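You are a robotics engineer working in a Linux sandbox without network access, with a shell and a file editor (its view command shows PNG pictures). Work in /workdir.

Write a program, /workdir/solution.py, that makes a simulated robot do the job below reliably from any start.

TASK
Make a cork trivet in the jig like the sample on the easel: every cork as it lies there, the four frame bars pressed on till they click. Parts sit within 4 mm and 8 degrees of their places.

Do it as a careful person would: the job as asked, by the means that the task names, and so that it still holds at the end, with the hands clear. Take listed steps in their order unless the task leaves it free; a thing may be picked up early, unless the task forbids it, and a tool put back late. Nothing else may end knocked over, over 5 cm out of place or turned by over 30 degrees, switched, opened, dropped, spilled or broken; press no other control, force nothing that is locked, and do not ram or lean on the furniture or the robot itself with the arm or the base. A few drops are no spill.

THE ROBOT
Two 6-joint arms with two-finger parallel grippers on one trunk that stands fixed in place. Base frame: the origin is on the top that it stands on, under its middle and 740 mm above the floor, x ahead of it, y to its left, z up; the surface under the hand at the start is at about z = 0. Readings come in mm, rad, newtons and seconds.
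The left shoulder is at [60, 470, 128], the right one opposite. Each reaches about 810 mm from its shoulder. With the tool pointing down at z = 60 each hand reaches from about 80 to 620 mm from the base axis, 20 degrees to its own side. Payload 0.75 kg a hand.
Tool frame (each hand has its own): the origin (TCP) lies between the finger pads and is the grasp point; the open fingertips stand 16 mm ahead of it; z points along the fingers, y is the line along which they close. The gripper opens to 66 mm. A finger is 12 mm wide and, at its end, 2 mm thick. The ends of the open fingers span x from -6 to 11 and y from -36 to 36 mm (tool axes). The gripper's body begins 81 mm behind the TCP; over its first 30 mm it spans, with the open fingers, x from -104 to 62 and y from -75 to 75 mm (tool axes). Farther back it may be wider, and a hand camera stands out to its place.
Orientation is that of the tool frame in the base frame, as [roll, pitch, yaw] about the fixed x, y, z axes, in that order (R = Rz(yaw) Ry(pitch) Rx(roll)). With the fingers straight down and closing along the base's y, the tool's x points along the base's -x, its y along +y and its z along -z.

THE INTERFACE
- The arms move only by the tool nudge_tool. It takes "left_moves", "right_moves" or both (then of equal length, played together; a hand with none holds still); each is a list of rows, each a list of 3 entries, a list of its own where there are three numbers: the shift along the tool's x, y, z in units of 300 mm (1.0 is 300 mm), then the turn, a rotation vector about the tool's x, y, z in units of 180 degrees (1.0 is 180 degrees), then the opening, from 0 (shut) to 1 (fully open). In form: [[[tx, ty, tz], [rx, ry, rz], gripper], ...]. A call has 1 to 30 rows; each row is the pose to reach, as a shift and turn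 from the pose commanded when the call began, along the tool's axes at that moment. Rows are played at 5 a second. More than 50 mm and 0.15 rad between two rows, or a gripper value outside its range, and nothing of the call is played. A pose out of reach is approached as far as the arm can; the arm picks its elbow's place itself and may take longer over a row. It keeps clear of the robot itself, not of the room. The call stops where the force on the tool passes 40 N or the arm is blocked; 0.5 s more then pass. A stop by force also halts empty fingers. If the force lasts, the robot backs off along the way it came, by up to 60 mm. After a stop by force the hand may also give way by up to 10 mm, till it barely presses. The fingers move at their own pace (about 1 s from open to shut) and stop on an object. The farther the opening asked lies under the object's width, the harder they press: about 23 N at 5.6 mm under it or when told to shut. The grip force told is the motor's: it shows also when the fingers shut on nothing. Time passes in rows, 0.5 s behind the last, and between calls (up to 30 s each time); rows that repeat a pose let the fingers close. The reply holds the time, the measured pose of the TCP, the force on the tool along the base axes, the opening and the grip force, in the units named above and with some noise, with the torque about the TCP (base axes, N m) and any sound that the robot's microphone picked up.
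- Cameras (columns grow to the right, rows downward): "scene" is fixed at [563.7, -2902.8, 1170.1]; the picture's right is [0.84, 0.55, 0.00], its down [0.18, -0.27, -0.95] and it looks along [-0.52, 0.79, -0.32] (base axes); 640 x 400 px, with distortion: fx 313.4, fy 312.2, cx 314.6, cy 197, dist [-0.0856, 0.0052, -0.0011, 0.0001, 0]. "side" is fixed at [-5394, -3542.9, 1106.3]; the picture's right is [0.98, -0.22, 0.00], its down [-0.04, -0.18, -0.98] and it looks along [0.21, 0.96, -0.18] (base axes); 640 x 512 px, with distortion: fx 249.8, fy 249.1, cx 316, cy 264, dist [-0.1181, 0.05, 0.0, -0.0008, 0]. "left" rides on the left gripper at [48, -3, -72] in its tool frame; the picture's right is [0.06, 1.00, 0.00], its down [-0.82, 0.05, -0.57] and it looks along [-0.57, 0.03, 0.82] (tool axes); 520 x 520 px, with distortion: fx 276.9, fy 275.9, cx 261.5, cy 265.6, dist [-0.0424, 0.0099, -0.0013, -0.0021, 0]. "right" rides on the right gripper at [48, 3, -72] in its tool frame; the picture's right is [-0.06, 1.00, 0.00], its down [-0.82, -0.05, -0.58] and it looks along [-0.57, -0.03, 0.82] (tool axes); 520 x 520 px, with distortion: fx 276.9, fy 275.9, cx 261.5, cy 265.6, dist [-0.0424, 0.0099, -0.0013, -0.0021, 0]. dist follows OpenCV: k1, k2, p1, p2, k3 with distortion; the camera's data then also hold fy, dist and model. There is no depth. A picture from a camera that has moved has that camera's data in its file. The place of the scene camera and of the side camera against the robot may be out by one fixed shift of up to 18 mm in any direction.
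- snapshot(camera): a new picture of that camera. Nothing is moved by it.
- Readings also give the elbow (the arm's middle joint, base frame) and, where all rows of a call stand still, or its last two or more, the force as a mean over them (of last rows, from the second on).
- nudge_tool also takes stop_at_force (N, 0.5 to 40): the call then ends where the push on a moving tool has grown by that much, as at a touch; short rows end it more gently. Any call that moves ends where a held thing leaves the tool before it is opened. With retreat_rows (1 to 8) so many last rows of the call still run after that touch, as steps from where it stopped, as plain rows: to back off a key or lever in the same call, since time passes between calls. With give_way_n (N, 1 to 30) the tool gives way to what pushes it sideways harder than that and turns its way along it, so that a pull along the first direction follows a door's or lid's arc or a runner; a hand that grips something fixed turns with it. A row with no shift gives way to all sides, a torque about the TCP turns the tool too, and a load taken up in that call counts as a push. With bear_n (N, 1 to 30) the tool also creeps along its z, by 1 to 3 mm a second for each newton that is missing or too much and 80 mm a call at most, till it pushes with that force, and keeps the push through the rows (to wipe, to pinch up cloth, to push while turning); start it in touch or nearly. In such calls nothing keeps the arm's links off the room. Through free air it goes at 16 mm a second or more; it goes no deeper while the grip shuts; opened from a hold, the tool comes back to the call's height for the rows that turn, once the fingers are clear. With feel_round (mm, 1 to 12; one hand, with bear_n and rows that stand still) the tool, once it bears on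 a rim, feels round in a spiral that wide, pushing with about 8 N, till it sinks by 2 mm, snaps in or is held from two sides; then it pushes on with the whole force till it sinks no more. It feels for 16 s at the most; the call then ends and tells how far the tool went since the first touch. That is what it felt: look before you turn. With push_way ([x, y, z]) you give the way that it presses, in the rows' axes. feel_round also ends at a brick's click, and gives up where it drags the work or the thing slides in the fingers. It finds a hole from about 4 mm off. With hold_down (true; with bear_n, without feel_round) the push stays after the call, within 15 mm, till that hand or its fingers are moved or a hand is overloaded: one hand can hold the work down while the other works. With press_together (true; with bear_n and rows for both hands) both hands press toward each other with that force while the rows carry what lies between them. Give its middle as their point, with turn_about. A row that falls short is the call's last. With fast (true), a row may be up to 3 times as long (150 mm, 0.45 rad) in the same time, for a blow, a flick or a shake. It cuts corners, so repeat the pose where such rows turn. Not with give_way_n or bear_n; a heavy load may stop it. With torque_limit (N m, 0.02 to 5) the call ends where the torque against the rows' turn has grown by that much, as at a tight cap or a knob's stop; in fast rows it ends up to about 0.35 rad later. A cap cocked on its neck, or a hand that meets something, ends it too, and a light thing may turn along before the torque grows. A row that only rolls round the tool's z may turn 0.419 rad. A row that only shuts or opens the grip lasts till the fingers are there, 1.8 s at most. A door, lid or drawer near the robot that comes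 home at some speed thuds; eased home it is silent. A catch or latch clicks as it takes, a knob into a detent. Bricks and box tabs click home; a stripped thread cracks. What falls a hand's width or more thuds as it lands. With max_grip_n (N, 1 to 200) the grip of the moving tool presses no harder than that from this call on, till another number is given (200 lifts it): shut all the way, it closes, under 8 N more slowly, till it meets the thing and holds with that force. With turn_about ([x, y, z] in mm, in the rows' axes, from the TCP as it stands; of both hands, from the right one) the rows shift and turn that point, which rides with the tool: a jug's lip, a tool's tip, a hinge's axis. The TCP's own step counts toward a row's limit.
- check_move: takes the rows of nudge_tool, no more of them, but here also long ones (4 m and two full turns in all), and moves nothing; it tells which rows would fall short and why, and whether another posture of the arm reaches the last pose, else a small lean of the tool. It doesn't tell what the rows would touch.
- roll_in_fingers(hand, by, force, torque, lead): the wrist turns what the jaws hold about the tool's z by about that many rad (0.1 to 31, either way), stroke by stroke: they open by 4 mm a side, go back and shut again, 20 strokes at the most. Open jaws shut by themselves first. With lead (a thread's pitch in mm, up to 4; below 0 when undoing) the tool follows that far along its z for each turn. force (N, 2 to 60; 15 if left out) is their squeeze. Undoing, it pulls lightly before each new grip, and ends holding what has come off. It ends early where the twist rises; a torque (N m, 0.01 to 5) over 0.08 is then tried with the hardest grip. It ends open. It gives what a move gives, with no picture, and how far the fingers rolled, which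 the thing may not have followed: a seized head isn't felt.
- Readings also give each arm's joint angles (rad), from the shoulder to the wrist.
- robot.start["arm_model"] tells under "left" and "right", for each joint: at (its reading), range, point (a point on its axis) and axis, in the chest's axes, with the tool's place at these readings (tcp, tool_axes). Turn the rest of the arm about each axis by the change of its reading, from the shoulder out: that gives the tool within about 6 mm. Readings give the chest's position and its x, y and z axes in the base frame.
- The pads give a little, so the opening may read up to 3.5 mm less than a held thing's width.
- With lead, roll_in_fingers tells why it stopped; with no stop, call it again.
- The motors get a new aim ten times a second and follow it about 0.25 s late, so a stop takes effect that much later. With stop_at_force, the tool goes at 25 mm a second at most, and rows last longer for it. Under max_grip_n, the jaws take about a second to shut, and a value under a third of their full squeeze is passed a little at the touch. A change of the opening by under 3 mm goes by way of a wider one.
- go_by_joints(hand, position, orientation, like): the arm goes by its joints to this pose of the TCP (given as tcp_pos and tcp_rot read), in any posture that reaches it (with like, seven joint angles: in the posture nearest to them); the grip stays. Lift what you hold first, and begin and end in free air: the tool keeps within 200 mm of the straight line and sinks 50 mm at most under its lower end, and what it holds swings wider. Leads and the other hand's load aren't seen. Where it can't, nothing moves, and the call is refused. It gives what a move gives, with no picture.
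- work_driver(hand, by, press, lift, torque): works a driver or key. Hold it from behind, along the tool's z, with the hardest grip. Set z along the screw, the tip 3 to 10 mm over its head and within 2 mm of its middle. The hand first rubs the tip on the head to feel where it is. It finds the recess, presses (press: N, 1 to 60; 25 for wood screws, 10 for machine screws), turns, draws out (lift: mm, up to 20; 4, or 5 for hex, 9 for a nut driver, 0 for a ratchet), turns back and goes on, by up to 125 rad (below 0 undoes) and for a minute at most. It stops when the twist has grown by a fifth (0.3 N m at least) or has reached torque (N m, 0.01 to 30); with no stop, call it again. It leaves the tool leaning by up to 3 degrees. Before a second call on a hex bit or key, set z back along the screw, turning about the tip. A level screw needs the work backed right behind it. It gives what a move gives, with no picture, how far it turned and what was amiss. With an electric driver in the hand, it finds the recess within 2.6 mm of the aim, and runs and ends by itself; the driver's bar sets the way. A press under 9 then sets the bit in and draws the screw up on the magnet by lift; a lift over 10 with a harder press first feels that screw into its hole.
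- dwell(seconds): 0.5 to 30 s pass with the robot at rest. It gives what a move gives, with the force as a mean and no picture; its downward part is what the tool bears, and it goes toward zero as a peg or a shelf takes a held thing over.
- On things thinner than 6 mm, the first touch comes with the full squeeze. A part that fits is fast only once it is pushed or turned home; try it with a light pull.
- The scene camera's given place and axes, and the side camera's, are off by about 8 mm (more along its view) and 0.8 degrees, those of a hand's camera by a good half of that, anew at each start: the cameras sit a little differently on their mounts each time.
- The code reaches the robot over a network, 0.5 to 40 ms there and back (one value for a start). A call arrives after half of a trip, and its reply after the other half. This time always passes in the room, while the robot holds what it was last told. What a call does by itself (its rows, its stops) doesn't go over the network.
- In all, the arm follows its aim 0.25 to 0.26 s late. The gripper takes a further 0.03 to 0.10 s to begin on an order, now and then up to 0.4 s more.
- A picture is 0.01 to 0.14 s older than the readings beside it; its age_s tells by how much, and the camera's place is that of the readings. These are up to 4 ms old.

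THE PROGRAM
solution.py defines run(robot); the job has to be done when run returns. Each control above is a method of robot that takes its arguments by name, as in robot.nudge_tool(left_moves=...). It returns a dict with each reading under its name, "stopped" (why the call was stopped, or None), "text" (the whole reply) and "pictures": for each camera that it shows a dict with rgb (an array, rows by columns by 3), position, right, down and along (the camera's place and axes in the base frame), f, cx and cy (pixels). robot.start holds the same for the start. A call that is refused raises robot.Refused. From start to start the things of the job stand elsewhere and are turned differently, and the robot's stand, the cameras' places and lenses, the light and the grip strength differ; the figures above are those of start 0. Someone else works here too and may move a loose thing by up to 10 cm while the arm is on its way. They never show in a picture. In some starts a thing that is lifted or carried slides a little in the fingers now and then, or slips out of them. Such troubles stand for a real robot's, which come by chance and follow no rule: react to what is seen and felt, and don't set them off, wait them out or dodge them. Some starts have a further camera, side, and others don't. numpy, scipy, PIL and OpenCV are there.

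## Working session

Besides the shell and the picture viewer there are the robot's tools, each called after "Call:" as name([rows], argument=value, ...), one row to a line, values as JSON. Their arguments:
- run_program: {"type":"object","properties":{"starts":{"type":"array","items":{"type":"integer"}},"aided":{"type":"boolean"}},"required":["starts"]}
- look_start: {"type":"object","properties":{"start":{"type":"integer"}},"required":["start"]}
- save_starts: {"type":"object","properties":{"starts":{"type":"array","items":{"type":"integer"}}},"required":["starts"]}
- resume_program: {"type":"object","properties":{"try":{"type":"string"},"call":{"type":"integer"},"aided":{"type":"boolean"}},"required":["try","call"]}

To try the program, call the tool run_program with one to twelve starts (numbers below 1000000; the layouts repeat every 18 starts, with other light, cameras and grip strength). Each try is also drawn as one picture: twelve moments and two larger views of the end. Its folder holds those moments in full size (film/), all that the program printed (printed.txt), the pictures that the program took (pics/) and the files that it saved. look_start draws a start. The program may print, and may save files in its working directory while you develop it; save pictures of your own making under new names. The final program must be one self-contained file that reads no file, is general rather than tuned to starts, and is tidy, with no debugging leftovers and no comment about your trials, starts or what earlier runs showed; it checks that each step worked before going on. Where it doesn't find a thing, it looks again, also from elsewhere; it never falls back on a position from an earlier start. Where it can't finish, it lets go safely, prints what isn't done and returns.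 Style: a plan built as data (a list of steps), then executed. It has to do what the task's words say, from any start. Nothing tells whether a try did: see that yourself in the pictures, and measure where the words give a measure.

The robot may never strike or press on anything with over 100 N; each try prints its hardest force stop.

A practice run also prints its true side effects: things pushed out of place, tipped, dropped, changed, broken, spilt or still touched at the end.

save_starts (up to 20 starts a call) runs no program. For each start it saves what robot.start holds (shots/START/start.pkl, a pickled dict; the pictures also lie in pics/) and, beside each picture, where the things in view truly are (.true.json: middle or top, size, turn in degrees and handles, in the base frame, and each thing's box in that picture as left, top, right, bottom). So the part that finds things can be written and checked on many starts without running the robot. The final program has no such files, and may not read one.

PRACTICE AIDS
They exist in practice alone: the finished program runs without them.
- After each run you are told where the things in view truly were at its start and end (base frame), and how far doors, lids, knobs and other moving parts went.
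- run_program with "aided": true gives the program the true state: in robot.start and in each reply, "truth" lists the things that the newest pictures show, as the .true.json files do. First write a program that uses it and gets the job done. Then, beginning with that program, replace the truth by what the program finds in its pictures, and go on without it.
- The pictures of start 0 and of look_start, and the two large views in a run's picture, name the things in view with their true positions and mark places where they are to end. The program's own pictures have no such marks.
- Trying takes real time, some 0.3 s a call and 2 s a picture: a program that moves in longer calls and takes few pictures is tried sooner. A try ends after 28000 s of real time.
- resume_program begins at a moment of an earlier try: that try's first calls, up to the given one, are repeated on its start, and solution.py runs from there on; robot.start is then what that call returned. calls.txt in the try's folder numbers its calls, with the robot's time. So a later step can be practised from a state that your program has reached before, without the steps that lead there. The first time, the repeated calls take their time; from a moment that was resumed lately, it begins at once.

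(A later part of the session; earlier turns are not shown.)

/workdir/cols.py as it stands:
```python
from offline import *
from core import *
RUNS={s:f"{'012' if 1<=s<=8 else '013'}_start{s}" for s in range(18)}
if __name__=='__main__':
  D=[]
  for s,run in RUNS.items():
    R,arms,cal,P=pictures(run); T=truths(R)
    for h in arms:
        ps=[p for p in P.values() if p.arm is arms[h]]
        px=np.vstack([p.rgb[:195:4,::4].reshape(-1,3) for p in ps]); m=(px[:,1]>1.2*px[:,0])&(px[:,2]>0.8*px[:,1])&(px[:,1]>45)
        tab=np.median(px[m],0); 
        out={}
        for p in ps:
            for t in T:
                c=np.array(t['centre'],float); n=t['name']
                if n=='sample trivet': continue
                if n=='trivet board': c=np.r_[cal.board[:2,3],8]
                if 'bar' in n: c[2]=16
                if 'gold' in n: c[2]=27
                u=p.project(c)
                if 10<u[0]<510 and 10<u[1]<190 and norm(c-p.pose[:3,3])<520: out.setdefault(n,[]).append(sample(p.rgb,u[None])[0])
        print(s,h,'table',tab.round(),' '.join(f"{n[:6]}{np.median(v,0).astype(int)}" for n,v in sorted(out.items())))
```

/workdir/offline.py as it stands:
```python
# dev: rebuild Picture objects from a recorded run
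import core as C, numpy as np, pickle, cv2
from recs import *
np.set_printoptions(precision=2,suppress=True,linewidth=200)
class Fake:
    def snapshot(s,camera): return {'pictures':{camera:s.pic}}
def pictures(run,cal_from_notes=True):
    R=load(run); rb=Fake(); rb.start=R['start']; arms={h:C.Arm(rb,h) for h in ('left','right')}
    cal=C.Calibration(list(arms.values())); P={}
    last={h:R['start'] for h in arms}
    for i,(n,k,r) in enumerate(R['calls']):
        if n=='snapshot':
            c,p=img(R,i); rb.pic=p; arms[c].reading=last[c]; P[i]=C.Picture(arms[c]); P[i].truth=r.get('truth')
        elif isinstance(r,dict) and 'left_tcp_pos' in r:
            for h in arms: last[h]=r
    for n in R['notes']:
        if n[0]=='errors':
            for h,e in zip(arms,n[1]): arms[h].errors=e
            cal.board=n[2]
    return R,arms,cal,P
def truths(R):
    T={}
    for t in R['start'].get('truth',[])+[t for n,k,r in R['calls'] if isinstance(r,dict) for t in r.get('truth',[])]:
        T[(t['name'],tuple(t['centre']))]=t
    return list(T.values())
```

```bash
cd /workdir; cat src/p6*.py src/p7*.py
```

```text
# ---------------------------------------------------------------------------- finding things

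CORKS, BARS = ("pale", "red"), ("long", "short")
CORK_RADIUS, CORK_HALF, CORK_RING = 12.0, 22.0, 16.8
CAP_RADIUS, HOLE_RADIUS = 12.2, 3.6
PEG_PLACE = {"long": 58.0, "short": 36.0}
HALF_SIZE = {"pale": (12, 22, 12), "red": (12, 22, 12), "gold": (13, 13, 13.5), "long": (78, 9, 8), "short": (59.5, 9, 8)}
REST_HEIGHT = {"pale": 18.0, "red": 18.0, "gold": 13.5, "long": 8.0, "short": 8.0}
SURE_ENOUGH = 0.4
# The corks' places on the board, quarter by quarter from the outer to the inner groove.
# A cork's axis is the y of its frame, and here it points out to the frame bar; so does a bar's y.
GROOVES = [quarter @ shift(across, 37, 20) for quarter in QUARTERS for across in (47.6, 22.8, -1.9)]
BAR_PLACES = [quarter @ shift(69, 0, 16) @ turn(z=-np.pi / 2) for quarter in QUARTERS]
GOLD_PLACE = planar(0, 0, np.pi / 4, 21.5)


@dataclass(eq=False)
class Part:
    """A cork or a frame bar. The fingers close along the y of its frame."""
    kind: str
    pose: np.ndarray

    @property
    def place(self):
        return self.pose[:3, 3]

    def corners(self):
        return apply(self.pose, box_points(*[[-half, half] for half in HALF_SIZE[self.kind]]))

    def covers(self, points, margin):
        return np.all(np.abs(apply(inverse(self.pose), points)[..., :2]) < np.add(HALF_SIZE[self.kind][:2], margin), -1)

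    def overlaps(self, other):
        return self.covers(other.place, 7) or other.covers(self.place, 7)


class TopView:
    """The colours that some pictures show on level planes over a part of the table."""

    def __init__(self, pictures, low, high, step, hidden=None):
        self.pictures, self.step = pictures, step
        self.places = grid(np.arange(low[0], high[0], step), np.arange(low[1], high[1], step), [0])[:, :, 0]
        self.pixels, self.maps, self.seen = {}, {}, []
        for picture in pictures:
            seen = picture.colours["seen"].copy()
            if hidden is not None:
                cover(seen, picture, hidden)
            self.seen.append(seen / picture.pose[2, 3] ** 2)

    def map(self, colour, heights):
        """How surely each place has this colour at all of these heights."""
        if (colour, heights) not in self.maps:
            total, weights = 0, 1e-30
            for k, picture in enumerate(self.pictures):
                for z in heights:
                    if (k, z) not in self.pixels:
                        self.pixels[k, z] = picture.project(self.places + [0, 0, z])
                value = np.min([sample(picture.colours[colour], self.pixels[k, z]) for z in heights], axis=0)
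                weight = np.min([sample(self.seen[k], self.pixels[k, z]) for z in heights], axis=0)
                weight = weight * (picture.pose[2, 3] / norm(self.places - picture.pose[:3, 3])) ** 4
                total, weights = total + value * weight, weights + weight
            self.maps[colour, heights] = (total / weights).astype(np.float32)
        return self.maps[colour, heights]

    def score(self, pattern, yaw):
        """How well a pattern of (weight, colour, heights, points) fits at each place."""
        score = 0
        for weight, colour, heights, points in pattern:
            cells = np.round(apply(turn(z=yaw), points)[:, :2] / self.step).astype(int)
            half = np.abs(cells).max()
            kernel = np.zeros((2 * half + 1,) * 2, np.float32)
            np.add.at(kernel, tuple((cells + half).T), weight / len(cells))
            score = score + cv2.filter2D(self.map(colour, heights), -1, kernel, borderType=cv2.BORDER_CONSTANT)
        return score

    def search(self, pattern, yaws, least):
        """The score and pose of each place where the pattern fits best locally, the best first."""
        scores = np.array([cv2.GaussianBlur(self.score(pattern, yaw), (0, 0), 0.8) for yaw in yaws])
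        best = scores.max(0)
        peaks = np.argwhere((best > least) & (best >= cv2.dilate(best, np.ones((7, 7)))))
        found = [(best[i, j], planar(*self.places[i, j, :2], yaws[scores[:, i, j].argmax()])) for i, j in peaks]
        return sorted(found, key=lambda hit: -hit[0])


def cover(mask, picture, corners):
    """Blanks out what a convex thing with these corners hides in a picture."""
    pairs = np.array(list(itertools.combinations(corners, 2)))
    pixels = picture.project(pairs[:, :1] + np.linspace(0, 1, 12)[:, None] * (pairs[:, 1:] - pairs[:, :1]))
    pixels = pixels[pixels[..., 0] > -999]
    if len(pixels) > 2:
        cv2.fillConvexPoly(mask, cv2.convexHull(pixels.astype(np.int32)), 0)


def strips(xs, ys):
    """Points filling a rectangle and its mirror images."""
    points = box_points(np.arange(xs[0], xs[1] + 0.1), np.arange(ys[0], ys[1] + 0.1), [0])
    return np.vstack([points * [sx, sy, 1] for sx in (-1, 1) for sy in (-1, 1)])


def ring(inner, outer):
    points = strips((0, outer), (0, outer))
    return points[(norm(points) >= inner) & (norm(points) <= outer)]


def cork_pattern(colour):
    return [(1, colour, (11, 21), strips((0, 9), (0, 19))),
            (-0.5, colour, (11, 21), strips((14, 20), (0, 19))), (-0.5, colour, (11, 21), strips((0, 9), (25, 31)))]


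def bar_pattern(half):
    return [(0.3, "brown", (2, 14), strips((0, half - 4), (0, 6))), (0.1, "warm", (2, 14), strips((0, half - 16), (0, 6))),
            (0.3, "warm", (2, 14), strips((half - 16, half - 4), (0, 6))), (0.3, "table", (8,), strips((0, half), (15, 22))),
            (-0.9, "warm", (2, 14), strips((0, half), (13, 20))), (-0.5, "cork", (14,), strips((0, half - 4), (0, 6))),
            (-0.5, "warm", (2, 14), strips((half + 3, half + 15), (0, 6)))]


def sample_frame(easel):
    return easel @ shift(z=SAMPLE_HEIGHT) @ turn(y=-SAMPLE_LEAN)


def easel_pattern():
    """Level strips of the label, the sample's frame bars and its corks."""
    pattern = []
    for weight, colour, up, out, across in [
            (0.15, "white", 95, 0, (0, 85)), (0.15, "white", 127, 0, (0, 85)), (0.1, "brown", 69, 24, (0, 75)),
            (0.1, "brown", -69, 24, (0, 75)), (0.1, "cork", 30, 30, (0, 55)), (0.1, "cork", -30, 30, (0, 55)),
            (0.15, "brown", 30, 24, (64, 74)), (0.15, "brown", -30, 24, (64, 74)),
            (-0.3, "white", 111, 0, (98, 115)), (-0.2, "white", 82, 0, (0, 85))]:
        x, _, z = apply(sample_frame(np.eye(4)), [up, 0, out])
        pattern.append((weight, colour, (round(z),), strips((0, 1), across) + [x, 0, 0]))
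    return pattern


PATTERNS = {
    "pale": cork_pattern("pale"), "red": cork_pattern("red"),
    "long": bar_pattern(HALF_SIZE["long"][0]), "short": bar_pattern(HALF_SIZE["short"][0]),
    "gold": [(0.6, "warm", (4, 24), ring(0, 10)), (0.6, "gold", (25,), ring(0, 10)), (-0.9, "warm", (4, 24), ring(16, 24))]}
EASEL_CORNERS = np.vstack([box_points([-78, 102], [-100, 100], [0]), box_points([-78], [-100, 100], [45]),
                           box_points([10], [-100, 100], [180]), box_points([75, 102], [-100, 100], [202])])


def find_easel(pictures, low, high):
    rough = TopView(pictures, low, high, 6).search(easel_pattern(), np.radians(np.arange(-60, 61, 6)), 0.45)
    if not rough:
        return None
    middle, yaw = rough[0][1][:2, 3], yaw_of(rough[0][1])
    fine = TopView(pictures, middle - 150, middle + 150, 2).search(easel_pattern(), yaw + np.radians(np.arange(-8, 9)), 0.5)
    return fine[0][1] if fine else None


def read_sample(pictures, easel):
    """The colour of the cork in each groove of the sample, or None where that is not plain."""
    votes = np.zeros((len(GROOVES), 3))
    for picture in pictures:
        frame = sample_frame(easel)
        if unit(picture.pose[:3, 3] - frame[:3, 3]) @ frame[:3, 2] > 0.7:
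            pixels = picture.project([apply(frame @ groove, box_points([-4, 0, 4], [-10, -5, 0, 5, 10], [10]))
                                      for groove in GROOVES])
            votes += np.transpose([sample(picture.colours[name], pixels).mean(1) for name in ("pale", "red", "seen")])
    return [None if max(pale, red) < max(0.5, 0.5 * seen) else "pale" if pale > red else "red" for pale, red, seen in votes]


def read_pegs(pictures, board):
    """The kind of bar for each side of the board: the pegs of a long one stand farther apart."""
    choices, votes = [BARS * 2, BARS[::-1] * 2], np.zeros(2)
    for picture in pictures:
        blue = np.log(picture.rgb[..., 2] + 20)
        busy = norm(np.dstack(np.gradient(blue))) * picture.colours["seen"] * picture.colours["warm"]
        for k, kinds in enumerate(choices):
            pegs = [apply(board @ place @ shift(s * PEG_PLACE[kind]), box_points(*[range(-3, 4)] * 3))
                    for kind, place in zip(kinds, BAR_PLACES) for s in (-1, 1)]
            votes[k] += sample(busy, picture.project(pegs)).sum()
    LOG("pegs", votes)  # dev
    return choices[votes.argmax()]


def find_table(pictures, middle, hidden):
    """How far the table goes ahead and to each side, and which of these edges have a wall."""
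    view = TopView(pictures, middle - [300, 850], middle + [650, 850], 6, hidden)
    edges, walls = [], []
    for way in np.array([(1, 0), (0, 1), (0, -1)]):
        out, along = view.places[..., :2] @ way, (view.places[..., :2] - middle) @ way[::-1]
        band, axis = np.abs(along) < (450 if way[0] else 220), int(way[0] != 0)
        table, wall, seen = ((view.map(name, (0,)) * band).sum(axis) for name in ("table", "wall", "seen"))
        out = out.mean(axis)
        table_end = out[table > np.maximum(0.3 * seen, 8)].max()
        beyond = (out > table_end + 10) & (out < table_end + 80)
        edges.append((way, table_end))
        if wall[beyond].sum() >= 0.7 * seen[beyond].sum():
            walls.append(edges[-1])
    return edges, walls


def find_parts(view, kinds, least=0.5):
    """The parts of these kinds in a top view, each as its score and itself, the best first."""
    found = []
    for kind in kinds:
        yaws = [0.0] if kind == "gold" else np.radians(np.arange(0, 180, 6))
        found += [(score, Part(kind, raised(pose, REST_HEIGHT[kind])))
                  for score, pose in view.search(PATTERNS[kind], yaws, least)]
    kept = []
    for score, part in sorted(found, key=lambda hit: -hit[0]):
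        if not any(part.overlaps(other) for _, other in kept):
            kept.append((score, part))
    return kept


# ---------------------------------------------------------------------------- measuring parts

def arc(centre, first, second, radius, span, outward, kind, count):
    """Edge rows along a circle's arc about its first axis; a number for outward means along the radius."""
    angles = np.linspace(-span, span, count)[:, None]
    radial = np.cos(angles) * first + np.sin(angles) * second
    tangent = np.cos(angles) * second - np.sin(angles) * first
    outward = outward * radial if np.isscalar(outward) else np.tile(outward, (count, 1))
    return np.c_[centre + radius * radial, tangent, outward, np.full(count, kind)]


def cork_outline(eye):
    """A lying cork's sides (kinds 0 and 1), the rims of its ends (2 and 3) and its two dark rings (4 and 5)."""
    flat = eye * [1, 0, 1]
    towards, cosine = unit(flat), min(CORK_RADIUS / norm(flat), 0.9)
    sideways = np.cross([0, 1, 0], towards)
    edges = []
    for k, s in enumerate((-1, 1)):
        normal, along = cosine * towards + s * np.sqrt(1 - cosine ** 2) * sideways, np.array([0, s, 0])
        edges += [edge(CORK_RADIUS * normal - 20 * along, CORK_RADIUS * normal + 20 * along, normal, k, 1.5),
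                  arc(CORK_HALF * along, towards, sideways, CORK_RADIUS - 0.5, 1.0, along, 2 + k, 10),
                  arc((CORK_RING - 1) * along, towards, sideways, CORK_RADIUS, 0.9, along, 4 + k, 12),
                  arc((CORK_RING + 1) * along, towards, sideways, CORK_RADIUS, 0.9, -along, 4 + k, 12)]
    return np.vstack(edges)


def gold_outline(eye):
    """The near (kind 0) and the far rim (1) of the gold cap."""
    towards = unit(eye * [1, 1, 0])
    sideways = np.cross([0, 0, 1], towards)
    return np.vstack([arc([0, 0, 11.5], s * towards, sideways, CAP_RADIUS, 1.45, 1, k, 24) for k, s in enumerate((1, -1))])


def bar_outline(kind, eye):
    """A bar's silhouette along its sides (kinds 0 and 1) and across its ends (2 and 3), and its holes (4 and 5)."""
    x, y, z = HALF_SIZE[kind]
    edges = []
    for k, s in enumerate((-1, 1)):
        side, end = (-z if s * eye[1] > y else z), (-z if s * eye[0] > x else z)
        edges += [edge((2 - x, s * y, side), (x - 2, s * y, side), (0, s, 0), k, 2.5),
                  edge((s * x, 1.5 - y, end), (s * x, y - 1.5, end), (s, 0, 0), 2 + k, 1.2),
                  arc([s * PEG_PLACE[kind], 0, z], np.eye(3)[0], np.eye(3)[1], HOLE_RADIUS, 2.9, -1, 4 + k, 14)]
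    return np.vstack(edges)


def contrast(inside, outside, step):
    """The strength of a step: its change of hue, and a little of its change of brightness."""
    change = step / (inside + outside + 20)
    brightness = change.mean(-1)
    return norm(change - brightness[..., None]) + 0.3 * np.abs(brightness)


def judge_pale(inside, outside, step, kinds):
    red, green, blue = np.moveaxis(inside, -1, 0)
    strength = np.where(kinds < 4, contrast(inside, outside, step), -0.3 * step[..., 0] / (red + outside[..., 0]))
    return strength, (green > 0.6 * red) & (green < 1.12 * red) & (blue < 0.97 * green) & (strength > 0.012)


def judge_red(inside, outside, step, kinds):
    change = step / (inside + outside + 20)
    strength = change[..., 1] - (change[..., 0] + change[..., 2]) / 2
    return strength, (inside[..., 2] > 0.9 * inside[..., 1]) & (inside[..., 1] < 0.75 * inside[..., 0]) & (strength > 0.02)


def judge_gold(inside, outside, step, kinds):
    change = step / (inside + outside + 20)
    strength = change[..., 2] - change[..., :2].mean(-1)
    return strength, (inside[..., 2] < 0.55 * inside[..., 1]) & (strength > 0.02)


def judge_bar(inside, outside, step, kinds):
    red, green, blue = np.moveaxis(inside, -1, 0)
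    strength = contrast(inside, outside, step)
    return strength, (green > 0.42 * red) & (green < 0.85 * red) & (blue < 1.02 * green) & (strength > 0.03)


OUTLINES = dict(pale=cork_outline, red=cork_outline, gold=gold_outline,
                long=partial(bar_outline, "long"), short=partial(bar_outline, "short"))
JUDGES = dict(pale=judge_pale, red=judge_red, gold=judge_gold, long=judge_bar, short=judge_bar)


def sureness(kind, fit):
    """The least share found of the groups of edges that together tell this kind of part."""
    groups = [(0,), (1,)] if kind == "gold" else [(4,), (5,)] if kind in CORKS else [(0, 1), (2, 3), (4, 5)]
    return min(fit.share(*group) for group in groups)


def measure(picture, kind, guesses, doubt, without=()):
    """A part's pose in the camera's frame, near one of the guessed ones; None if it is not there."""
    def outline(eye):
        edges = OUTLINES[kind](eye)
        return edges[~np.isin(edges[:, 9], without)]

    fits = []
    for guess in guesses:
        fits.append(fit_edges(picture, guess, outline, JUDGES[kind], doubt, (7, 4, 2)))
        if fits[-1].share(*range(6)) > 0.75 and sureness(kind, fits[-1]) > 0.6:
            break
    best = max(fits, key=lambda fit: fit.matched.sum() * (sureness(kind, fit) > SURE_ENOUGH))
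    LOG("  measure", kind, len(fits), np.array([best.share(k) for k in np.unique(best.kinds)]), to_twist(inverse(guesses[0]) @ best.pose))  # dev
    return best.pose if sureness(kind, best) > SURE_ENOUGH else None


def measure_lying(picture, part):
    """The exact pose of a part that was seen lying about here, or None."""
    cork = part.kind in CORKS
    doubt = [3, 3, 3 if cork else 0.7, 1e-3, 1e-3, 1e-3 if part.kind == "gold" else 0.1]
    nearby = [shift()] + [shift(z=-6)] * cork + [shift(*way) for way in ((4, 0), (-4, 0), (0, 4), (0, -4))]
    pose = measure(picture, part.kind, [inverse(picture.pose) @ part.pose @ offset for offset in nearby], doubt)
    return None if pose is None else picture.pose @ pose


def measure_held(picture, load):
    """The pose of the held part in the fingertips' frame, or None if it is not seen there."""
    tips = inverse(picture.arm.mount()) @ TIPS
    slid = [shift(x, 0, z) @ load.pose for x, z in ((0, 0), (4, 0), (-4, 0), (0, 4), (9, 0), (-9, 0))]
    if load.kind in BARS:
        slid += [turn(y=pitch) @ pose for pose in slid[:3] for pitch in (0.12, -0.12, 0.25, -0.25)]
    doubt = [3, 0.7, 2, 0.02, 0.08, 0.02] if load.kind in BARS else [3, 0.7, 1.5, 1e-3, 1e-3, 1e-3]
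    pose = measure(picture, load.kind, [tips @ pose for pose in slid], doubt, (2, 3) * (load.kind in CORKS))
    return None if pose is None else inverse(tips) @ pose


def measure_seated(picture, kind, place):
    """The pose of a part that should be at this place on the board, or None if it is not about there."""
    if kind in CORKS:
        doubt, ways, without = [0.5, 3, 0.7, 1e-3, 1e-3, 0.03], [(0, y) for y in (0, 4, -4)], range(4)
    else:
        doubt, ways, without = [1.5, 1.5, 1.5, 1e-3, 0.02 if kind in BARS else 1e-3, 0.01], [(0, 0)], ()
    pose = measure(picture, kind, [inverse(picture.pose) @ place @ shift(*way) for way in ways], doubt, without)
    return None if pose is None else picture.pose @ pose
```

```bash
cd /workdir; cat src/p8*.py src/p9*.py src/dev.py; cat t5.py
```

```text
# ---------------------------------------------------------------------------- choosing grips

HOVER = 48.0
TILTS = (0, 0.15, -0.15, 0.3, -0.3, 0.45, -0.45, 0.6, -0.6)
HALF_TURNS = (np.eye(4), turn(z=np.pi))
# A bar is held near its top and off its middle, where a cork's round side leaves room for a finger.
BAR_GRIP = shift(-30, 0, 2.5)


@dataclass
class Move:
    """How one arm takes a part to a goal: the hand's pose on the part, and the part's goal."""
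    cost: float
    arm: Arm
    part: Part
    grip: np.ndarray
    goal: np.ndarray
    final: bool


def alike(kind, pose, turns):
    """The poses in which a part looks the same as in this one."""
    rolls = TILTS if kind in CORKS else (0,)
    return [pose @ spin @ turn(y=roll) for spin in turns for roll in rolls]


def ways_to_lie(kind, pose):
    return alike(kind, pose, [turn(z=k * np.pi / 8) for k in range(16)] if kind == "gold" else HALF_TURNS)


def ways_to_sit(kind, pose):
    return alike(kind, pose, QUARTERS if kind == "gold" else HALF_TURNS if kind in CORKS else HALF_TURNS[:1])


def grips(kind, final):
    """The fingertips' poses in a part's frame."""
    if kind in CORKS:
        return [DOWN @ shift(z=3)]
    places = [shift(z=4)] if kind == "gold" else [BAR_GRIP] if final else [shift(x) for x in (0, -35, 35)]
    return [place @ DOWN @ turn(y=tilt) for place in places for tilt in TILTS]


class Planner:
    """Finds the arm and the grip for a move, and a spot to stop at where one move will not do."""

    def __init__(self, room):
        self.room = room

    def effort(self, arm, pose):
        """How awkward it is to come down on this pose of the hand; infinite where it cannot be done."""
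        room = self.room.room_at(arm, pose, 0.02)
        if room > 6:
            room = min(room, self.room.room_at(arm, raised(pose, HOVER), 0.02))
        if room <= 6:
            return np.inf
        q = arm.joints_for(pose)
        return 4 * (1 + pose[2, 2]) + max(0, 1 - room / 25) + 1.5 * max(0, 1 - q[2]) + 0.03 * abs(q[5])

    def easiest(self, arm, poses, grip):
        efforts = [self.effort(arm, pose @ grip) for pose in poses]
        return min(efforts), poses[int(np.argmin(efforts))]

    def direct(self, part, goal, final, arms=None):
        """The best single move, or None."""
        goals = ways_to_sit(part.kind, goal) if final else alike(part.kind, goal, HALF_TURNS)
        moves = []
        for arm in arms or self.room.arms:
            for grip in grips(part.kind, final):
                to_put, sitting = self.easiest(arm, goals, grip)
                if np.isfinite(to_put):
                    to_take, lying = self.easiest(arm, ways_to_lie(part.kind, part.pose), grip)
                    moves.append(Move(to_take + to_put, arm, part, inverse(part.pose) @ lying @ grip, sitting, final))
        return min((move for move in moves if np.isfinite(move.cost)), key=lambda move: move.cost, default=None)

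    def fetch(self, part, spot, arms):
        """A move to a spot on the table, with the hand leaning sideways if the part is far out."""
        move = self.direct(part, spot, False, arms)
        for lean, arm, lying in itertools.product((0.12, -0.12, 0.24, -0.24, 0.36, 0.48), arms, HALF_TURNS):
            if move is not None:
                break
            grip = grips(part.kind, False)[0]
            hand = leaning(arm, part.pose @ lying @ grip, lean)
            to_put, sitting = self.easiest(arm, alike(part.kind, spot, HALF_TURNS), grip)
            cost = self.effort(arm, hand) + to_put
            if np.isfinite(cost):
                move = Move(cost, arm, part, inverse(part.pose) @ hand, sitting, False)
        return move

    def first_move(self, part, goal, spots):
        """The move that takes a part to its goal or, failing that, to a spot from which it can get there."""
        move = self.direct(part, goal, True)
        if move is not None and move.cost < 2.0:
            return move
        takers = [arm for arm in self.room.arms if norm(arm.shoulder[:2] - part.place[:2]) < 690]
        putters = [arm for arm in self.room.arms
                   if any(np.isfinite(self.easiest(arm, ways_to_sit(part.kind, goal), grip)[0])
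                          for grip in grips(part.kind, True))]

        def awkwardness(spot):
            reach = [min(abs(norm(arm.shoulder[:2] - spot[:2, 3]) - 420) for arm in arms) for arms in (takers, putters)]
            return 3 * max(reach) + norm(spot[:2, 3] - part.place[:2]) + norm(spot[:2, 3] - goal[:2, 3])

        options = [] if move is None else [(move.cost - 1.0, move)]
        for spot in sorted(spots, key=awkwardness)[:150] if takers and putters else []:
            if min(self.effort(arm, spot @ half @ DOWN) for arm in putters for half in HALF_TURNS) < 1:
                onward = self.direct(Part(part.kind, spot), goal, True, putters)
                first = onward and self.fetch(part, spot, takers)
                if first:
                    options.append((first.cost + onward.cost, first))
                if len(options) >= 5:
                    break
        return min(options, key=lambda option: option[0], default=(0, None))[1]


# ---------------------------------------------------------------------------- the job

@dataclass
class Step:
    """A part of this kind is to sit at this pose on the board."""
    name: str
    kind: str
    place: np.ndarray


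def make_plan(colours):
    """Corks first, the inner ones last so that the fingers have room, then the cap and the frame."""
    corners = ("far left", "near left", "near right", "far right")
    sides = ("far", "left", "near", "right")
    plan = [Step(f"the {('outer', 'middle', 'inner')[row]} cork of the {corners[k]} quarter",
                 colours[3 * k + row], GROOVES[3 * k + row]) for row in (1, 0, 2) for k in range(4)]
    plan.append(Step("the gold-capped cork", "gold", GOLD_PLACE))
    return plan + [Step(f"the {sides[k]} frame bar", BARS[k % 2], BAR_PLACES[k]) for k in (1, 3, 0, 2)]


class Job:
    def __init__(self, robot):
        self.arms = [Arm(robot, side) for side in ("left", "right")]
        self.calibration = Calibration(self.arms)
        self.room = Room(self.arms)
        self.planner = Planner(self.room)
        self.active = None
        self.table = None               # the table's least and greatest x and y
        self.overview = None
        self.loose = []                 # the parts last seen lying about

    @property
    def board(self):
        return self.calibration.board

    # ------------------------------------------------------------------------ moving and looking

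    def park(self, arm):
        self.room.travel(arm, hand_pose((330, arm.outward * 400, 280)))

    def travel(self, arm, pose):
        if self.active not in (None, arm):
            self.park(self.active)
        self.active = arm
        self.room.travel(arm, pose)

    def look_from(self, arm, pose):
        """A picture from this pose, or None if the arm cannot get there."""
        if pose is None or self.room.room_at(arm, pose) < 10:
            return None
        self.travel(arm, pose)
        return Picture(arm)

    def overhead_pictures(self, arm, x=290, y=240):
        poses = [hand_pose((x, arm.outward * y, 490), 0, tilt) @ shift(z=215) for tilt in (0.5, 0.05, -0.4)]
        return [picture for picture in (self.look_from(arm, pose) for pose in poses) if picture]

    def get_ready(self):
        """Calibrates both arms, maps the table and reads the sample."""
        for arm in self.arms:
            arm.slide(raised(arm.pose, max(0, 280 - arm.pose[2, 3])), 30)
            arm.get_in_step()
            self.park(arm)
        pictures = []
        for arm in self.arms:
            side = arm.outward
            pictures += self.overhead_pictures(arm)
            self.calibration.see_fingers(pictures[-2])
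            pictures.append(self.look_from(arm, hand_pose((270, side * 70, 270))))
            self.calibration.see_fingers(pictures[-1])
            self.calibration.see_board(pictures[-1])
            for yaw, tilt in ((-1.5, 0), (-0.7, -0.2), (0.9, 0.1)):
                pictures.append(self.look_from(arm, self.room.viewpoint(arm, self.board[:3, 3], 278, [side * yaw], tilt)))
                self.calibration.see_board(pictures[-1])
        self.room.easel = find_easel(pictures, (150, -500), (850, 500))
        edges, self.room.walls = find_table(pictures, self.board[:2, 3], self.hidden)
        self.table = (-80, 20 - edges[2][1]), (edges[0][1], edges[1][1])
        for arm in self.arms[::-1]:
            for yaw in (-0.2, -1.5):
                picture = self.look_from(arm, self.room.viewpoint(arm, self.board[:3, 3], 105, [arm.outward * yaw], 0.1))
                self.calibration.see_board(picture)
        self.calibration.update()
        self.room.easel = find_easel(pictures, (150, -500), (850, 500))
        self.take_stock(pictures)
        return read_sample(pictures, self.room.easel)

    @property
    def hidden(self):
        return apply(self.room.easel, EASEL_CORNERS)

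    def off_board(self, part):
        return np.abs(apply(inverse(self.board), part.place)[:2]).max() > BOARD_HALF + 10

    def take_stock(self, pictures):
        self.overview = TopView(pictures, *self.table, 3, self.hidden)
        self.loose = [part for _, part in find_parts(self.overview, PATTERNS) if self.off_board(part)]
        LOG("stock", [(p.kind[0], *p.place[:2].round().astype(int).tolist()) for p in self.loose])  # dev

    def free_spots(self, kind):
        """Poses on the table with room for such a part and the fingers."""
        view = self.overview
        room = cv2.distanceTransform((view.map("table", (0,)) > 0.6).astype(np.uint8), cv2.DIST_L2, 3) * view.step
        x, y, z = HALF_SIZE[kind]
        outline = box_points(np.linspace(-x, x, 5), [-y, y], [0])
        spots = [planar(*place, z) for place in box_points(range(60, 520, 24), range(-400, 401, 24), np.arange(4) * np.pi / 4)]
        cells = (np.array([apply(spot, outline) for spot in spots]) - view.places[0, 0])[..., 1::-1] / view.step
        return [spot for spot, gap in zip(spots, sample(room, cells).min(1)) if gap > 24]

    # ------------------------------------------------------------------------ taking and putting

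    def settle(self, arm, goal, tolerance):
        """Nudges the hand until it rests this near to a pose; tells whether it does."""
        for attempt in range(7):
            miss = arm.pose[:3, 3] - goal[:3, 3]
            LOG("    settle", attempt, miss, np.degrees(wrap(yaw_of(arm.pose) - yaw_of(goal))))  # dev
            if norm(miss * [1, 1, 0.4]) < tolerance:
                return True
            arm.follow(arm.line(goal, 3.0) + [arm.joints_for(goal)])
        return False

    def sight(self, arm, part):
        """Looks where a part should lie; returns the nearest one of its kind, or None."""
        picture = Picture(arm)
        view = TopView([picture], part.place[:2] - 150, part.place[:2] + 150, 2, self.hidden)
        kinds = BARS if part.kind in BARS else [part.kind]
        seen = [p for _, p in find_parts(view, kinds, 0.4) if p.kind == part.kind and self.off_board(p)]
        if not seen:
            return None
        nearest = min(seen, key=lambda p: norm(p.place - part.place))
        spin = wrap(yaw_of(nearest.pose) - yaw_of(part.pose), np.pi) * (part.kind != "gold")
        LOG("  sight", nearest.place - part.place, np.degrees(spin))  # dev
        return measure_lying(picture, Part(part.kind, planar(*nearest.place[:2], yaw_of(part.pose) + spin, part.place[2])))

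    def take(self, move):
        arm, part = move.arm, move.part
        width = 2 * HALF_SIZE[part.kind][1]
        arm.grip = 1.0
        self.travel(arm, raised(part.pose @ move.grip, HOVER))
        seen = self.sight(arm, part)
        hand = seen.pose @ move.grip
        arm.grip = (width + 12) / FULL_OPENING
        arm.slide(raised(hand, 22), 12)
        self.settle(arm, raised(hand, 22), 1.0)
        arm.slide(hand, 5)
        self.settle(arm, hand, 1.2)
        arm.set_opening(0)
        LOG("  gripped", arm.opening, arm.reading[arm.side + "_finger_force"], arm.pose[:3, 3] - hand[:3, 3])  # dev
        self.loose.remove(part)
        held = inverse(move.grip) if move.final or part.kind in CORKS else inverse(grips(part.kind, False)[0])
        arm.load = Part(part.kind, inverse(move.grip))
        arm.slide(raised(hand, HOVER), 10)
        Picture(arm); NOTE("held", kind=part.kind, guess=arm.load.pose, errors=arm.errors.copy())  # dev

    def put(self, move):
        arm = move.arm
        kind = arm.load.kind
        hand = move.goal @ inverse(arm.load.pose)
        self.travel(arm, raised(hand, HOVER))
        picture = Picture(arm)
        before = picture.pose
        ok = self.calibration.see_board(picture)
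        NOTE("over", kind=kind, guess=arm.load.pose, errors=arm.errors.copy(), board=self.board)  # dev
        LOG("  board", ok, picture.pose[:3, 3] - before[:3, 3], "opening", arm.opening)  # dev
        if kind in CORKS and move.final:
            hand = shift(*1.0 * unit(move.goal[:3, 1] * (move.goal[:3, 1] @ (move.goal - self.board)[:3, 3]))) @ hand
        arm.slide(raised(hand, 18), 10)
        self.settle(arm, raised(hand, 18), 0.6)
        Picture(arm); NOTE("low", kind=kind, guess=arm.load.pose, errors=arm.errors.copy(), board=self.board)  # dev
        arm.slide(raised(hand, 0.5 if kind != "gold" else 4), 4)
        LOG("  down", arm.pose[:3, 3] - hand[:3, 3])  # dev
        arm.set_opening(2 * HALF_SIZE[kind][1] + 5)
        LOG("  let go", arm.opening, arm.pose[:3, 3] - hand[:3, 3])  # dev
        arm.load = None
        arm.slide(raised(hand, 20), 5)
        arm.grip = 1.0
        arm.slide(raised(hand, HOVER), 10)
        arm.set_opening(FULL_OPENING)
        Picture(arm); NOTE("placed", kind=kind, guess=move.goal, errors=arm.errors.copy(), board=self.board)  # dev
        if not move.final:
            self.loose.append(Part(kind, planar(*move.goal[:2, 3], yaw_of(move.goal), HALF_SIZE[kind][2])))

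    def carry_out(self, step):
        goal = self.board @ step.place
        while True:
            parts = sorted((p for p in self.loose if p.kind == step.kind), key=lambda p: norm(p.place - goal[:3, 3]))
            move = self.planner.first_move(parts[0], goal, self.free_spots(step.kind))
            LOG(step.name, step.kind, move.arm.side, move.cost, move.final, move.part.place)  # dev
            self.take(move)
            self.put(move)
            if move.final:
                return


# ---- development only
import pickle as _pickle, traceback as _tb, time as _time
class Recorder:
    def __init__(s,robot): s._r=robot; s.start=robot.start; s.Refused=robot.Refused; s.calls=[]; s.notes=[]; s.log=[]; s.truth=robot.start.get('truth'); s.clock=0
    def __getattr__(s,name):
        def call(**kw):
            try: r=getattr(s._r,name)(**kw)
            except s.Refused as e: s.calls.append((name,kw,('refused',str(e)))); LOG('REFUSED',name,str(e)[:200]); raise
            keep={k:v for k,v in r.items() if k!='pictures'}
            keep['pictures']={c:{a:(b if a!='rgb' else cv2.imencode('.png',b)[1]) for a,b in p.items()} for c,p in r.get('pictures',{}).items()}
            s.calls.append((name,kw,keep)); s.truth=r.get('truth',s.truth); s.clock=r.get('clock',s.clock)
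            if r.get('stopped'): LOG('STOPPED',r['stopped'][:200])
            for l in (r.get('text') or '').splitlines():
                if any(w in l for w in ('sound','heard','leant','click','thud')): LOG('TEXT',l[:200])
            return r
        return call
    def save(s):
        _pickle.dump(dict(start={k:v for k,v in s.start.items() if k!='pictures'},calls=s.calls,notes=s.notes),open('rec.pkl','wb'))
        open('log.txt','w').write('\n'.join(s.log)+'\n')
def LOG(*a):
    REC.log.append(f'[{len(REC.calls)-1} {REC.clock:.0f}s] '+' '.join(f'{x:.2f}' if isinstance(x,(float,np.floating)) else str(x) for x in a))
def NOTE(tag,**k): REC.notes.append(dict(call=len(REC.calls)-1,tag=tag,**k))
def run(robot):
    global REC
    REC=Recorder(robot); np.set_printoptions(precision=2,suppress=True,linewidth=200); t=_time.time()
    try: dev_main(REC)
    except Exception: print(_tb.format_exc()[-1200:])
    finally: LOG('real',_time.time()-t,'cpu',_time.process_time()); REC.save()
from offline import *
from core import *
from cols import RUNS
import time,sys
def free_spots(kind,view,room):
    free=(view.map('table',(0,))>0.6).astype(np.uint8); dist=cv2.distanceTransform(free,cv2.DIST_L2,3)*view.step
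    out=[]; hx,hy,_=HALF_SIZE[kind]
    for x in range(60,520,24):
        for y in range(-400,401,24):
            for yaw in np.radians([0,45,90,135]):
                pose=planar(x,y,yaw,HALF_SIZE[kind][2])
                pts=apply(pose,box_points(np.linspace(-hx,hx,5),[-hy,hy],[0]))
                if sample(dist,((pts[:,:2]-view.places[0,0,:2])/view.step)[:,::-1]).min()>24: out.append(pose)
    return out
for s in (map(int,sys.argv[1:]) if sys.argv[1:] else RUNS):
    run=RUNS[s]
    R,arms,cal,P=pictures(run); t0=time.time()
    pics=[P[n[0]] for n in R['notes'][:-1] if n[2] in('survey','board')]
    B=cal.board[:2,3]; room=Room(list(arms.values()))
    room.easel=E=find_easel(pics,(150,-500),(850,500))
    edges,room.walls=find_table(pics,B,apply(E,EASEL_CORNERS))
    V=TopView(pics,(-80,-edges[2][1]+20),(edges[0][1],edges[1][1]),3,apply(E,EASEL_CORNERS)); out=''
    H=[h[1] for h in find_parts(V,PATTERNS,0.52) if np.abs(apply(inverse(cal.board),h[1].place)[:2]).max()>90]
    pl=Planner(room)
    steps=[('red' if k%3==1 else 'pale',g) for k,g in enumerate(GROOVES)]+[('gold',GOLD_PLACE)]+[(BARS[k%2],b) for k,b in enumerate(BAR_PLACES)]
    for kind,g in steps:
        part=[p for p in H if p.kind==kind][0]; H.remove(part); t=time.time()
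        m=pl.direct(part,cal.board@g,True)
        if m is None or m.cost>=2:
            m=pl.first_move(part,cal.board@g,free_spots(kind,V,room))
        if m is None: out+=f' {kind[0]}NONE{part.place[:2].round()}'
        else: out+=f" {kind[0]}{m.arm.side[0].upper()}{m.cost:.1f}"+('' if m.final else f'>({m.goal[0,3]:.0f},{m.goal[1,3]:.0f})')
    print(s,B.round(),out,round(time.time()-t0,1),flush=True)
```

```bash
cd /workdir; cat d3_body.py; echo -----; cat mkstate.py; echo -----; cat off2.py; echo ----; cat recs.py; echo; cat t6.py; cat runs/017*/log.txt | cut -c1-200 | head -70
```

```text
def restore(robot):
    robot.start={**START0,**robot.start}
    job=Job(robot)
    for a,e,b in zip(job.arms,STATE['errors'],STATE['band']):
        a.errors=e; a.band=b; a.command=a.forward(a.q+b[:,0]); a.get_in_step()
    job.calibration.board=STATE['board']; job.room.easel=STATE['easel']; job.room.walls=STATE['walls']
    x,y=job.board[:2,3]; job.table=(-80,y-600),(x+440,y+630)
    return job
def see(job,arm,tag,kind,guess):
    p=Picture(arm); NOTE(tag,kind=kind,guess=guess,errors=arm.errors.copy(),board=job.board); return p
def dev_main(robot):
    job=restore(robot); pics=[]
    for arm in job.arms:
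        pics+=job.overhead_pictures(arm); job.calibration.see_fingers(pics[-2])
        for yaw,tilt,d in ((0,0,260),(-1.5,0,278),(-0.7,-0.2,278),(0.9,0.1,278),(-0.2,0.1,105),(-1.5,0.1,105)):
            p=job.look_from(arm,job.room.viewpoint(arm,job.board[:3,3],d,[arm.outward*yaw],tilt)); LOG('see',job.calibration.see_board(p))
    job.calibration.update()
    job.take_stock(pics)
    job.loose=[Part('long',planar(377,302,np.radians(-76),8)),Part('long',planar(500,236,np.radians(153),8)),Part('short',planar(517,-281,np.radians(136),8)),Part('short',planar(397,-306,np.radians(140),8))]
    for n,step in enumerate(make_plan(['pale','red','pale']*4)[13:]):
      try: one(job,robot,n,step)
      except Trouble as e: LOG('TROUBLE',e)
    job.park(job.active)
def one(job,robot,n,step):
        goal=job.board@step.place
        while True:
            parts=sorted((p for p in job.loose if p.kind==step.kind),key=lambda p:norm(p.place-goal[:3,3]))
            move=job.planner.first_move(parts[0],goal,job.free_spots(step.kind))
            LOG(step.name,move.arm.side,move.cost,move.final,move.part.place)
            job.take(move)
            if move.final: break
            job.put(move)
        arm=move.arm; kind=step.kind
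        def inhand(p):
            fit=fit_edges(p,inverse(arm.mount())@TIPS@arm.load.pose,outline_of(kind),judge_on_table,[3,1,2,0.03,0.05,0.03],(6,3,2))
            new=inverse(arm.mount()@inverse(np.eye(4))) if False else inverse(TIPS)@arm.mount()@fit.pose
            LOG('  inhand',[fit.count(k) for k in range(4)],to_twist(inverse(arm.load.pose)@new))
            return new
        arm.load.pose=inhand(Picture(arm))
        hand=goal@inverse(arm.load.pose)
        job.travel(arm,raised(hand,HOVER))
        p=see(job,arm,'over',kind,arm.load.pose); b=p.pose; LOG('  board',job.calibration.see_board(p),p.pose[:3,3]-b[:3,3]); inhand(p)
        out=shift(*4*goal[:3,1])
        arm.slide(out@raised(hand,19),8); job.settle(arm,out@raised(hand,19),1.0)
        arm.slide(raised(hand,19),2); job.settle(arm,raised(hand,19),0.6)
        p=see(job,arm,'low',kind,arm.load.pose); b=p.pose; LOG('  board',job.calibration.see_board(p),p.pose[:3,3]-b[:3,3]); inhand(p)
        job.settle(arm,raised(hand,19),0.6)
        arm.slide(raised(hand,8),3); LOG('  down',arm.pose[:3,3]-hand[:3,3])
        see(job,arm,'down',kind,arm.load.pose)
        arm.set_opening(22); LOG('  let go',arm.opening,arm.pose[:3,3]-hand[:3,3]); arm.load=None
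        arm.slide(raised(hand,25),5); arm.grip=1.0; arm.slide(raised(hand,HOVER),10); arm.set_opening(66)
        see(job,arm,'placed',kind,goal); LOG('  truth',[(t['centre'],t.get('yaw')) for t in robot.truth or [] if 'bar' in t['name']])
        job.calibration.covered_sides.add((1,3,0,2)[n])
        top=goal@shift(z=8)@inverse(BAR_GRIP)@inverse(goal)@hand; top[:3,3]=apply(goal,[0,0,8]); top=min((goal@shift(z=8)@h@DOWN for h in HALF_TURNS),key=lambda t:norm(to_twist(inverse(t)@hand)[3:]))
        arm.grip=0.0; arm.slide(raised(top,20),8); job.settle(arm,raised(top,20),1.0); arm.slide(raised(top,6),4)
        LOG('  above',arm.pose[:3,3]-top[:3,3])
        base=arm.command.copy()
        for f in (4,8,14,20,28):
            arm.send([arm.command]*10,bear_n=f)
            LOG('  bear',f,arm.pose[:3,3]-top[:3,3],arm.reading[arm.side+'_ft_force']); LOG([l for l in arm.reading['text'].splitlines() if not l.startswith(('left_','right_','chest','clock'))])
            if 'click' in arm.reading['text']: break
        see(job,arm,'pressed',kind,goal)
        arm.in_step=False
        for k in range(4):
            arm.command=arm.forward(arm.q)
            arm.send([arm.command@shift(z=-10),arm.command@shift(z=-20)])
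            LOG('  up',arm.pose[:3,3]-top[:3,3])
            if arm.pose[2,3]>top[2,3]+25: break
        arm.command=arm.forward(arm.q+arm.band[:,0]); arm.get_in_step()
        arm.grip=1.0; arm.slide(raised(top,HOVER),10); arm.set_opening(66)
        see(job,arm,'done',kind,goal); LOG('  truth',[(t['centre'],t.get('yaw')) for t in robot.truth or [] if 'bar' in t['name']])
-----
# dev: writes a python literal of the program state noted in a run (for resume tests)
import sys,pickle,base64,zlib
from recs import *
def blob(run,call=None):
    R=load(run); st=[n for n in R['notes'] if n['tag']=='state' and (call is None or n['call']==call)][-1]
    start={k:v for k,v in R['start'].items() if k in('arm_model','chest position')}
    return st['call'],base64.b64encode(zlib.compress(pickle.dumps((start,st)))).decode()
if __name__=='__main__':
    c,b=blob(sys.argv[1],int(sys.argv[2]) if len(sys.argv)>2 else None)
    open('state_blob.py','w').write(f'import base64,zlib\nSTART0,STATE=_pickle.loads(zlib.decompress(base64.b64decode("{b}")))\n'); print('call',c)
-----
# dev: rebuild Picture objects (dict notes); each picture gets the errors noted at or after it
import core as C, numpy as np, pickle, cv2, copy
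from recs import *
np.set_printoptions(precision=2,suppress=True,linewidth=200)
class Fake:
    Refused=Exception
    def snapshot(s,camera): return {'pictures':{camera:s.pic}}
def pictures(run,only=None,base=None):
    R=load(run); rb=Fake(); rb.start=dict(R['start'])
    if 'arm_model' not in rb.start: rb.start={**load(base)['start'],**rb.start}
    arms={h:C.Arm(rb,h) for h in ('left','right')}; P={}; last=rb.start
    side={i:list(c[2]['pictures'])[0] for i,c in enumerate(R['calls']) if c[0]=='snapshot'}
    notes=[n for n in R['notes'] if isinstance(n,dict) and n['call'] in side and 'errors' in n and np.ndim(n['errors'])==1]
    for i,(n,k,r) in enumerate(R['calls']):
        if n=='snapshot':
            c,p=img(R,i); rb.pic=p; arms[c].reading=last; pic=C.Picture(arms[c])
            if only is None or i in only:
                pic.arm=copy.copy(arms[c]); mine=[m for m in notes if side[m['call']]==c]
                m=[m for m in mine if m['call']>=i] or mine[-1:]
                if m: pic.arm.errors=m[0]['errors']
                pic.truth=r.get('truth'); pic.notes={m['tag']:m for m in R['notes'] if isinstance(m,dict) and m['call']==i}; P[i]=pic
        elif isinstance(r,dict) and 'left_tcp_pos' in r: last=r
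    return R,arms,P
def draw(pic,pose,edges,im=None,col=(0,255,0),scale=1):
    im=cv2.resize(np.clip(pic.rgb,0,255).astype(np.uint8)[...,::-1].copy(),None,fx=scale,fy=scale,interpolation=cv2.INTER_CUBIC) if im is None else im
    for u in pic.pixels(C.apply(pose,edges[:,:3])): cv2.circle(im,tuple(((u+.5)*scale).astype(int).tolist()),1,col,-1)
    return im
----
# dev: load a recorded run
import pickle,cv2,numpy as np,glob
def load(run):
    R=pickle.load(open(f'/workdir/runs/{run}/rec.pkl','rb')); return R
def img(R,i):
    r=R['calls'][i][2]; (c,p),=r['pictures'].items(); p=dict(p); p['rgb']=cv2.imdecode(p['rgb'],1); return c,p
def snaps(R): return [i for i,c in enumerate(R['calls']) if c[0]=='snapshot']
def show(run,out='v/a.png',idx=None,cols=5,size=330):
    from montage import montage
    R=load(run); S=snaps(R) if idx is None else idx
    montage([img(R,i)[1]['rgb'][...,::-1].copy() for i in S],out,cols=cols,size=size,labels=[f'{i} {img(R,i)[0]}' for i in S])
if __name__=='__main__':
    import sys
    a=sys.argv
    show(a[1],idx=eval(a[2]) if len(a)>2 and a[2]!='-' else None,cols=int(a[3]) if len(a)>3 else 5,size=int(a[4]) if len(a)>4 else 330)

# detector, peg and calibration regression on the 18 survey recordings; caches the scene for planner tests
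from offline import *
from core import *
from cols import RUNS
import time,sys,core
S={}
for s,run in RUNS.items():
    R,arms,cal,P=pictures(run); T=truths(R); t0=time.time()
    pics=[P[n[0]] for n in R['notes'][:-1] if n[2] in('survey','board')]
    B=cal.board[:2,3]
    E=find_easel(pics,(150,-500),(850,500))
    edges,walls=find_table(pics,B,apply(E,EASEL_CORNERS))
    V=TopView(pics,(-80,-edges[2][1]+20),(edges[0][1],edges[1][1]),3,apply(E,EASEL_CORNERS)); out=''
    H=[h for h in find_parts(V,PATTERNS,0.36) if np.abs(apply(inverse(cal.board),h[1].place)[:2]).max()>88]
    for k in PATTERNS:
        tt=[np.array(t['centre'][:2]) for t in T if t['name'].startswith(k)]
        out+=f' {k}:'+' '.join(f"{h[0]*100:.0f}"+('' if tt and min(norm(h[1].place[:2]-c) for c in tt)<12 else '*') for h in H if h[1].kind==k)
    low=[p for p in P.values() if p.pose[2,3]<260 and norm(p.pose[:2,3]-B)<200]
    v=[]; core.LOG=lambda *a:v.append(a[1]); read_pegs(low,cal.board)
    n=[fit_edges(p,inverse(p.pose)@cal.board,board_outline,judge_board,[15,15,25,.1,.1,.1],(12,8,5,3,2)).matched.sum() for p in [P[n[0]] for n in R['notes'][:-1] if n[2]=='board']]
    print(s,out,'pegs',len(low),(v[0][0]/v[0][1]).round(2),'minfit',min(n),flush=True)
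    S[s]=dict(start=R['start'],errors=[a.errors for a in arms.values()],board=cal.board,easel=E,walls=walls,table=V.map('table',(0,)),places=V.places,parts=[(h[0],h[1].kind,h[1].pose) for h in H])
pickle.dump(S,open('scenes.pkl','wb'))
[9 454s] see True
[11 458s] see True
[13 460s] see True
[15 465s] see True
[17 468s] see True
[19 471s] see True
[28 484s] see True
[30 488s] see True
[32 490s] see True
[34 494s] see True
[36 498s] see True
[38 502s] see True
[38 502s] stock [('s', 517, -277), ('p', 163, 353), ('s', 397, -304), ('l', 373, 308), ('l', 499, 239), ('s', 295, -241), ('s', 235, 314)]
[38 502s] the left frame bar right 0.26 True [ 397. -306.    8.]
[40 511s]   sight [-2.  4.  0.] 4.00
[40 511s]   lying short [57, 57, 15, 15] [-1.11  0.17 -0.84 -0.   -0.   -0.05]
[41 513s]     settle 0 [0.22 1.86 2.1 ] -0.07
[42 514s]     settle 1 [-0.02 -0.64 -1.65] -0.02
[43 516s]     settle 0 [ 1.31 -0.93  0.15] -0.16
[44 517s]     settle 1 [0.79 0.17 0.64] -0.28
[45 518s]   gripped 17.30 20.40 [0.59 0.16 0.74]
[48 520s]   inhand [49, 48, 15, 15] [-0.16 -0.19 -0.89  0.01  0.    0.01]
[48 520s] TROUBLE the right arm finds no free way
[48 520s] the right frame bar right 0.70 True [ 517. -281.    8.]
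[51 528s]   sight [-2.  6.  0.] 2.00
[51 528s]   lying short [57, 57, 15, 15] [-1.4  -0.18 -0.74  0.   -0.   -0.01]
[52 530s]     settle 0 [ 1.18 -2.03 -0.13] 0.14
[53 531s]     settle 1 [-0.5  -0.98 -0.08] -0.00
[54 532s]     settle 2 [-0.38 -0.55  0.11] -0.38
[55 534s]     settle 0 [0.03 0.55 1.34] 0.10
[56 535s]   gripped 16.90 19.60 [-0.09  0.88  0.92]
[59 537s]   inhand [24, 49, 15, 15] [ 0.15  0.01 -2.62  0.   -0.01  0.  ]
[61 541s]   board True [-3.64  0.03  2.4 ]
[61 541s]   inhand [29, 39, 3, 15] [ 0.42  0.03 -0.26 -0.   -0.    0.  ]
[62 543s]     settle 0 [-0.11  0.35  0.92] -0.05
[63 544s]     settle 0 [ 0.17 -0.18 -0.46] -0.08
[64 544s]   board True [-1.2  -0.78 -0.39]
[64 544s]   inhand [11, 33, 0, 15] [ 1.08  0.02 -0.23 -0.    0.01  0.  ]
[64 544s]     settle 0 [-0.2  -0.46 -0.59] -0.10
[65 545s]   down [-0.33 -0.57  8.03]
[67 546s]   let go 21.90 [-0.9  -0.71  6.51]
[71 550s]   truth [([270.0, -68.0, 17.0], 90.0), ([396.0, -306.0, 8.0], 50.0)]
[72 551s]     settle 0 [ 1.49 -0.24  2.56] -0.04
[73 552s]     settle 1 [-0.16 -0.59 -2.02] 0.05
[74 553s]     settle 2 [ 0.48 -0.6   1.35] -0.01
[75 555s]   above [0.4  0.28 6.16]
[76 557s] TEXT heard: snap
[76 557s]   bear 4 [-0.83  1.04 -0.08] [-1.1, -3.0, 5.8]
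[76 557s] ["right joints allow a turn about the tool's z of: [5.061, -0.873]", 'heard: snap']
[77 560s]   bear 8 [-0.86  1.06 -0.19] [5.0, 5.4, 16.6]
[77 560s] ["right joints allow a turn about the tool's z of: [5.061, -0.873]"]
[78 562s]   bear 14 [-0.86  1.22 -0.26] [3.5, 1.6, 18.0]
[78 562s] ["right joints allow a turn about the tool's z of: [5.061, -0.873]"]
[79 565s]   bear 20 [-0.77  1.19 -0.34] [1.8, -2.3, 23.8]
[79 565s] ["right joints allow a turn about the tool's z of: [5.061, -0.873]"]
[80 567s]   bear 28 [-0.62  1.32 -0.52] [-1.6, -5.5, 33.2]
[80 567s] ["right joints allow a turn about the tool's z of: [5.061, -0.873]"]
[82 568s]   up [-1.28 -0.4   0.23]
[83 569s]   up [-3.34 -4.68  6.07]
[84 570s]   up [-2.02 -6.05 20.08]
[85 571s]   up [ 0.66 -5.78 39.86]
[89 574s]   truth [([269.0, -69.0, 16.0], 90.0), ([396.0, -306.0, 8.0], 50.0)]
[89 574s] the far frame bar left 0.02 True [500. 236.   8.]
[93 583s]   sight [ 82. -62.   0.] -21.00
[93 583s]   lying long [2, 1, 0, 0] [ 0.03 -0.87  0.04  0.   -0.    0.03]
[94 586s]     settle 0 [  4.04  -3.05 -13.05] 0.04
[95 588s]     settle 1 [  4.42  -2.59 -11.93] -0.05
[96 590s]     settle 2 [ 5.68 -3.24 -7.19] 0.22
[97 591s]     settle 3 [ 5.52 -1.77 -2.47] -0.08
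[98 592s]     settle 4 [ 4.65 -2.6  -1.15] -0.08
```

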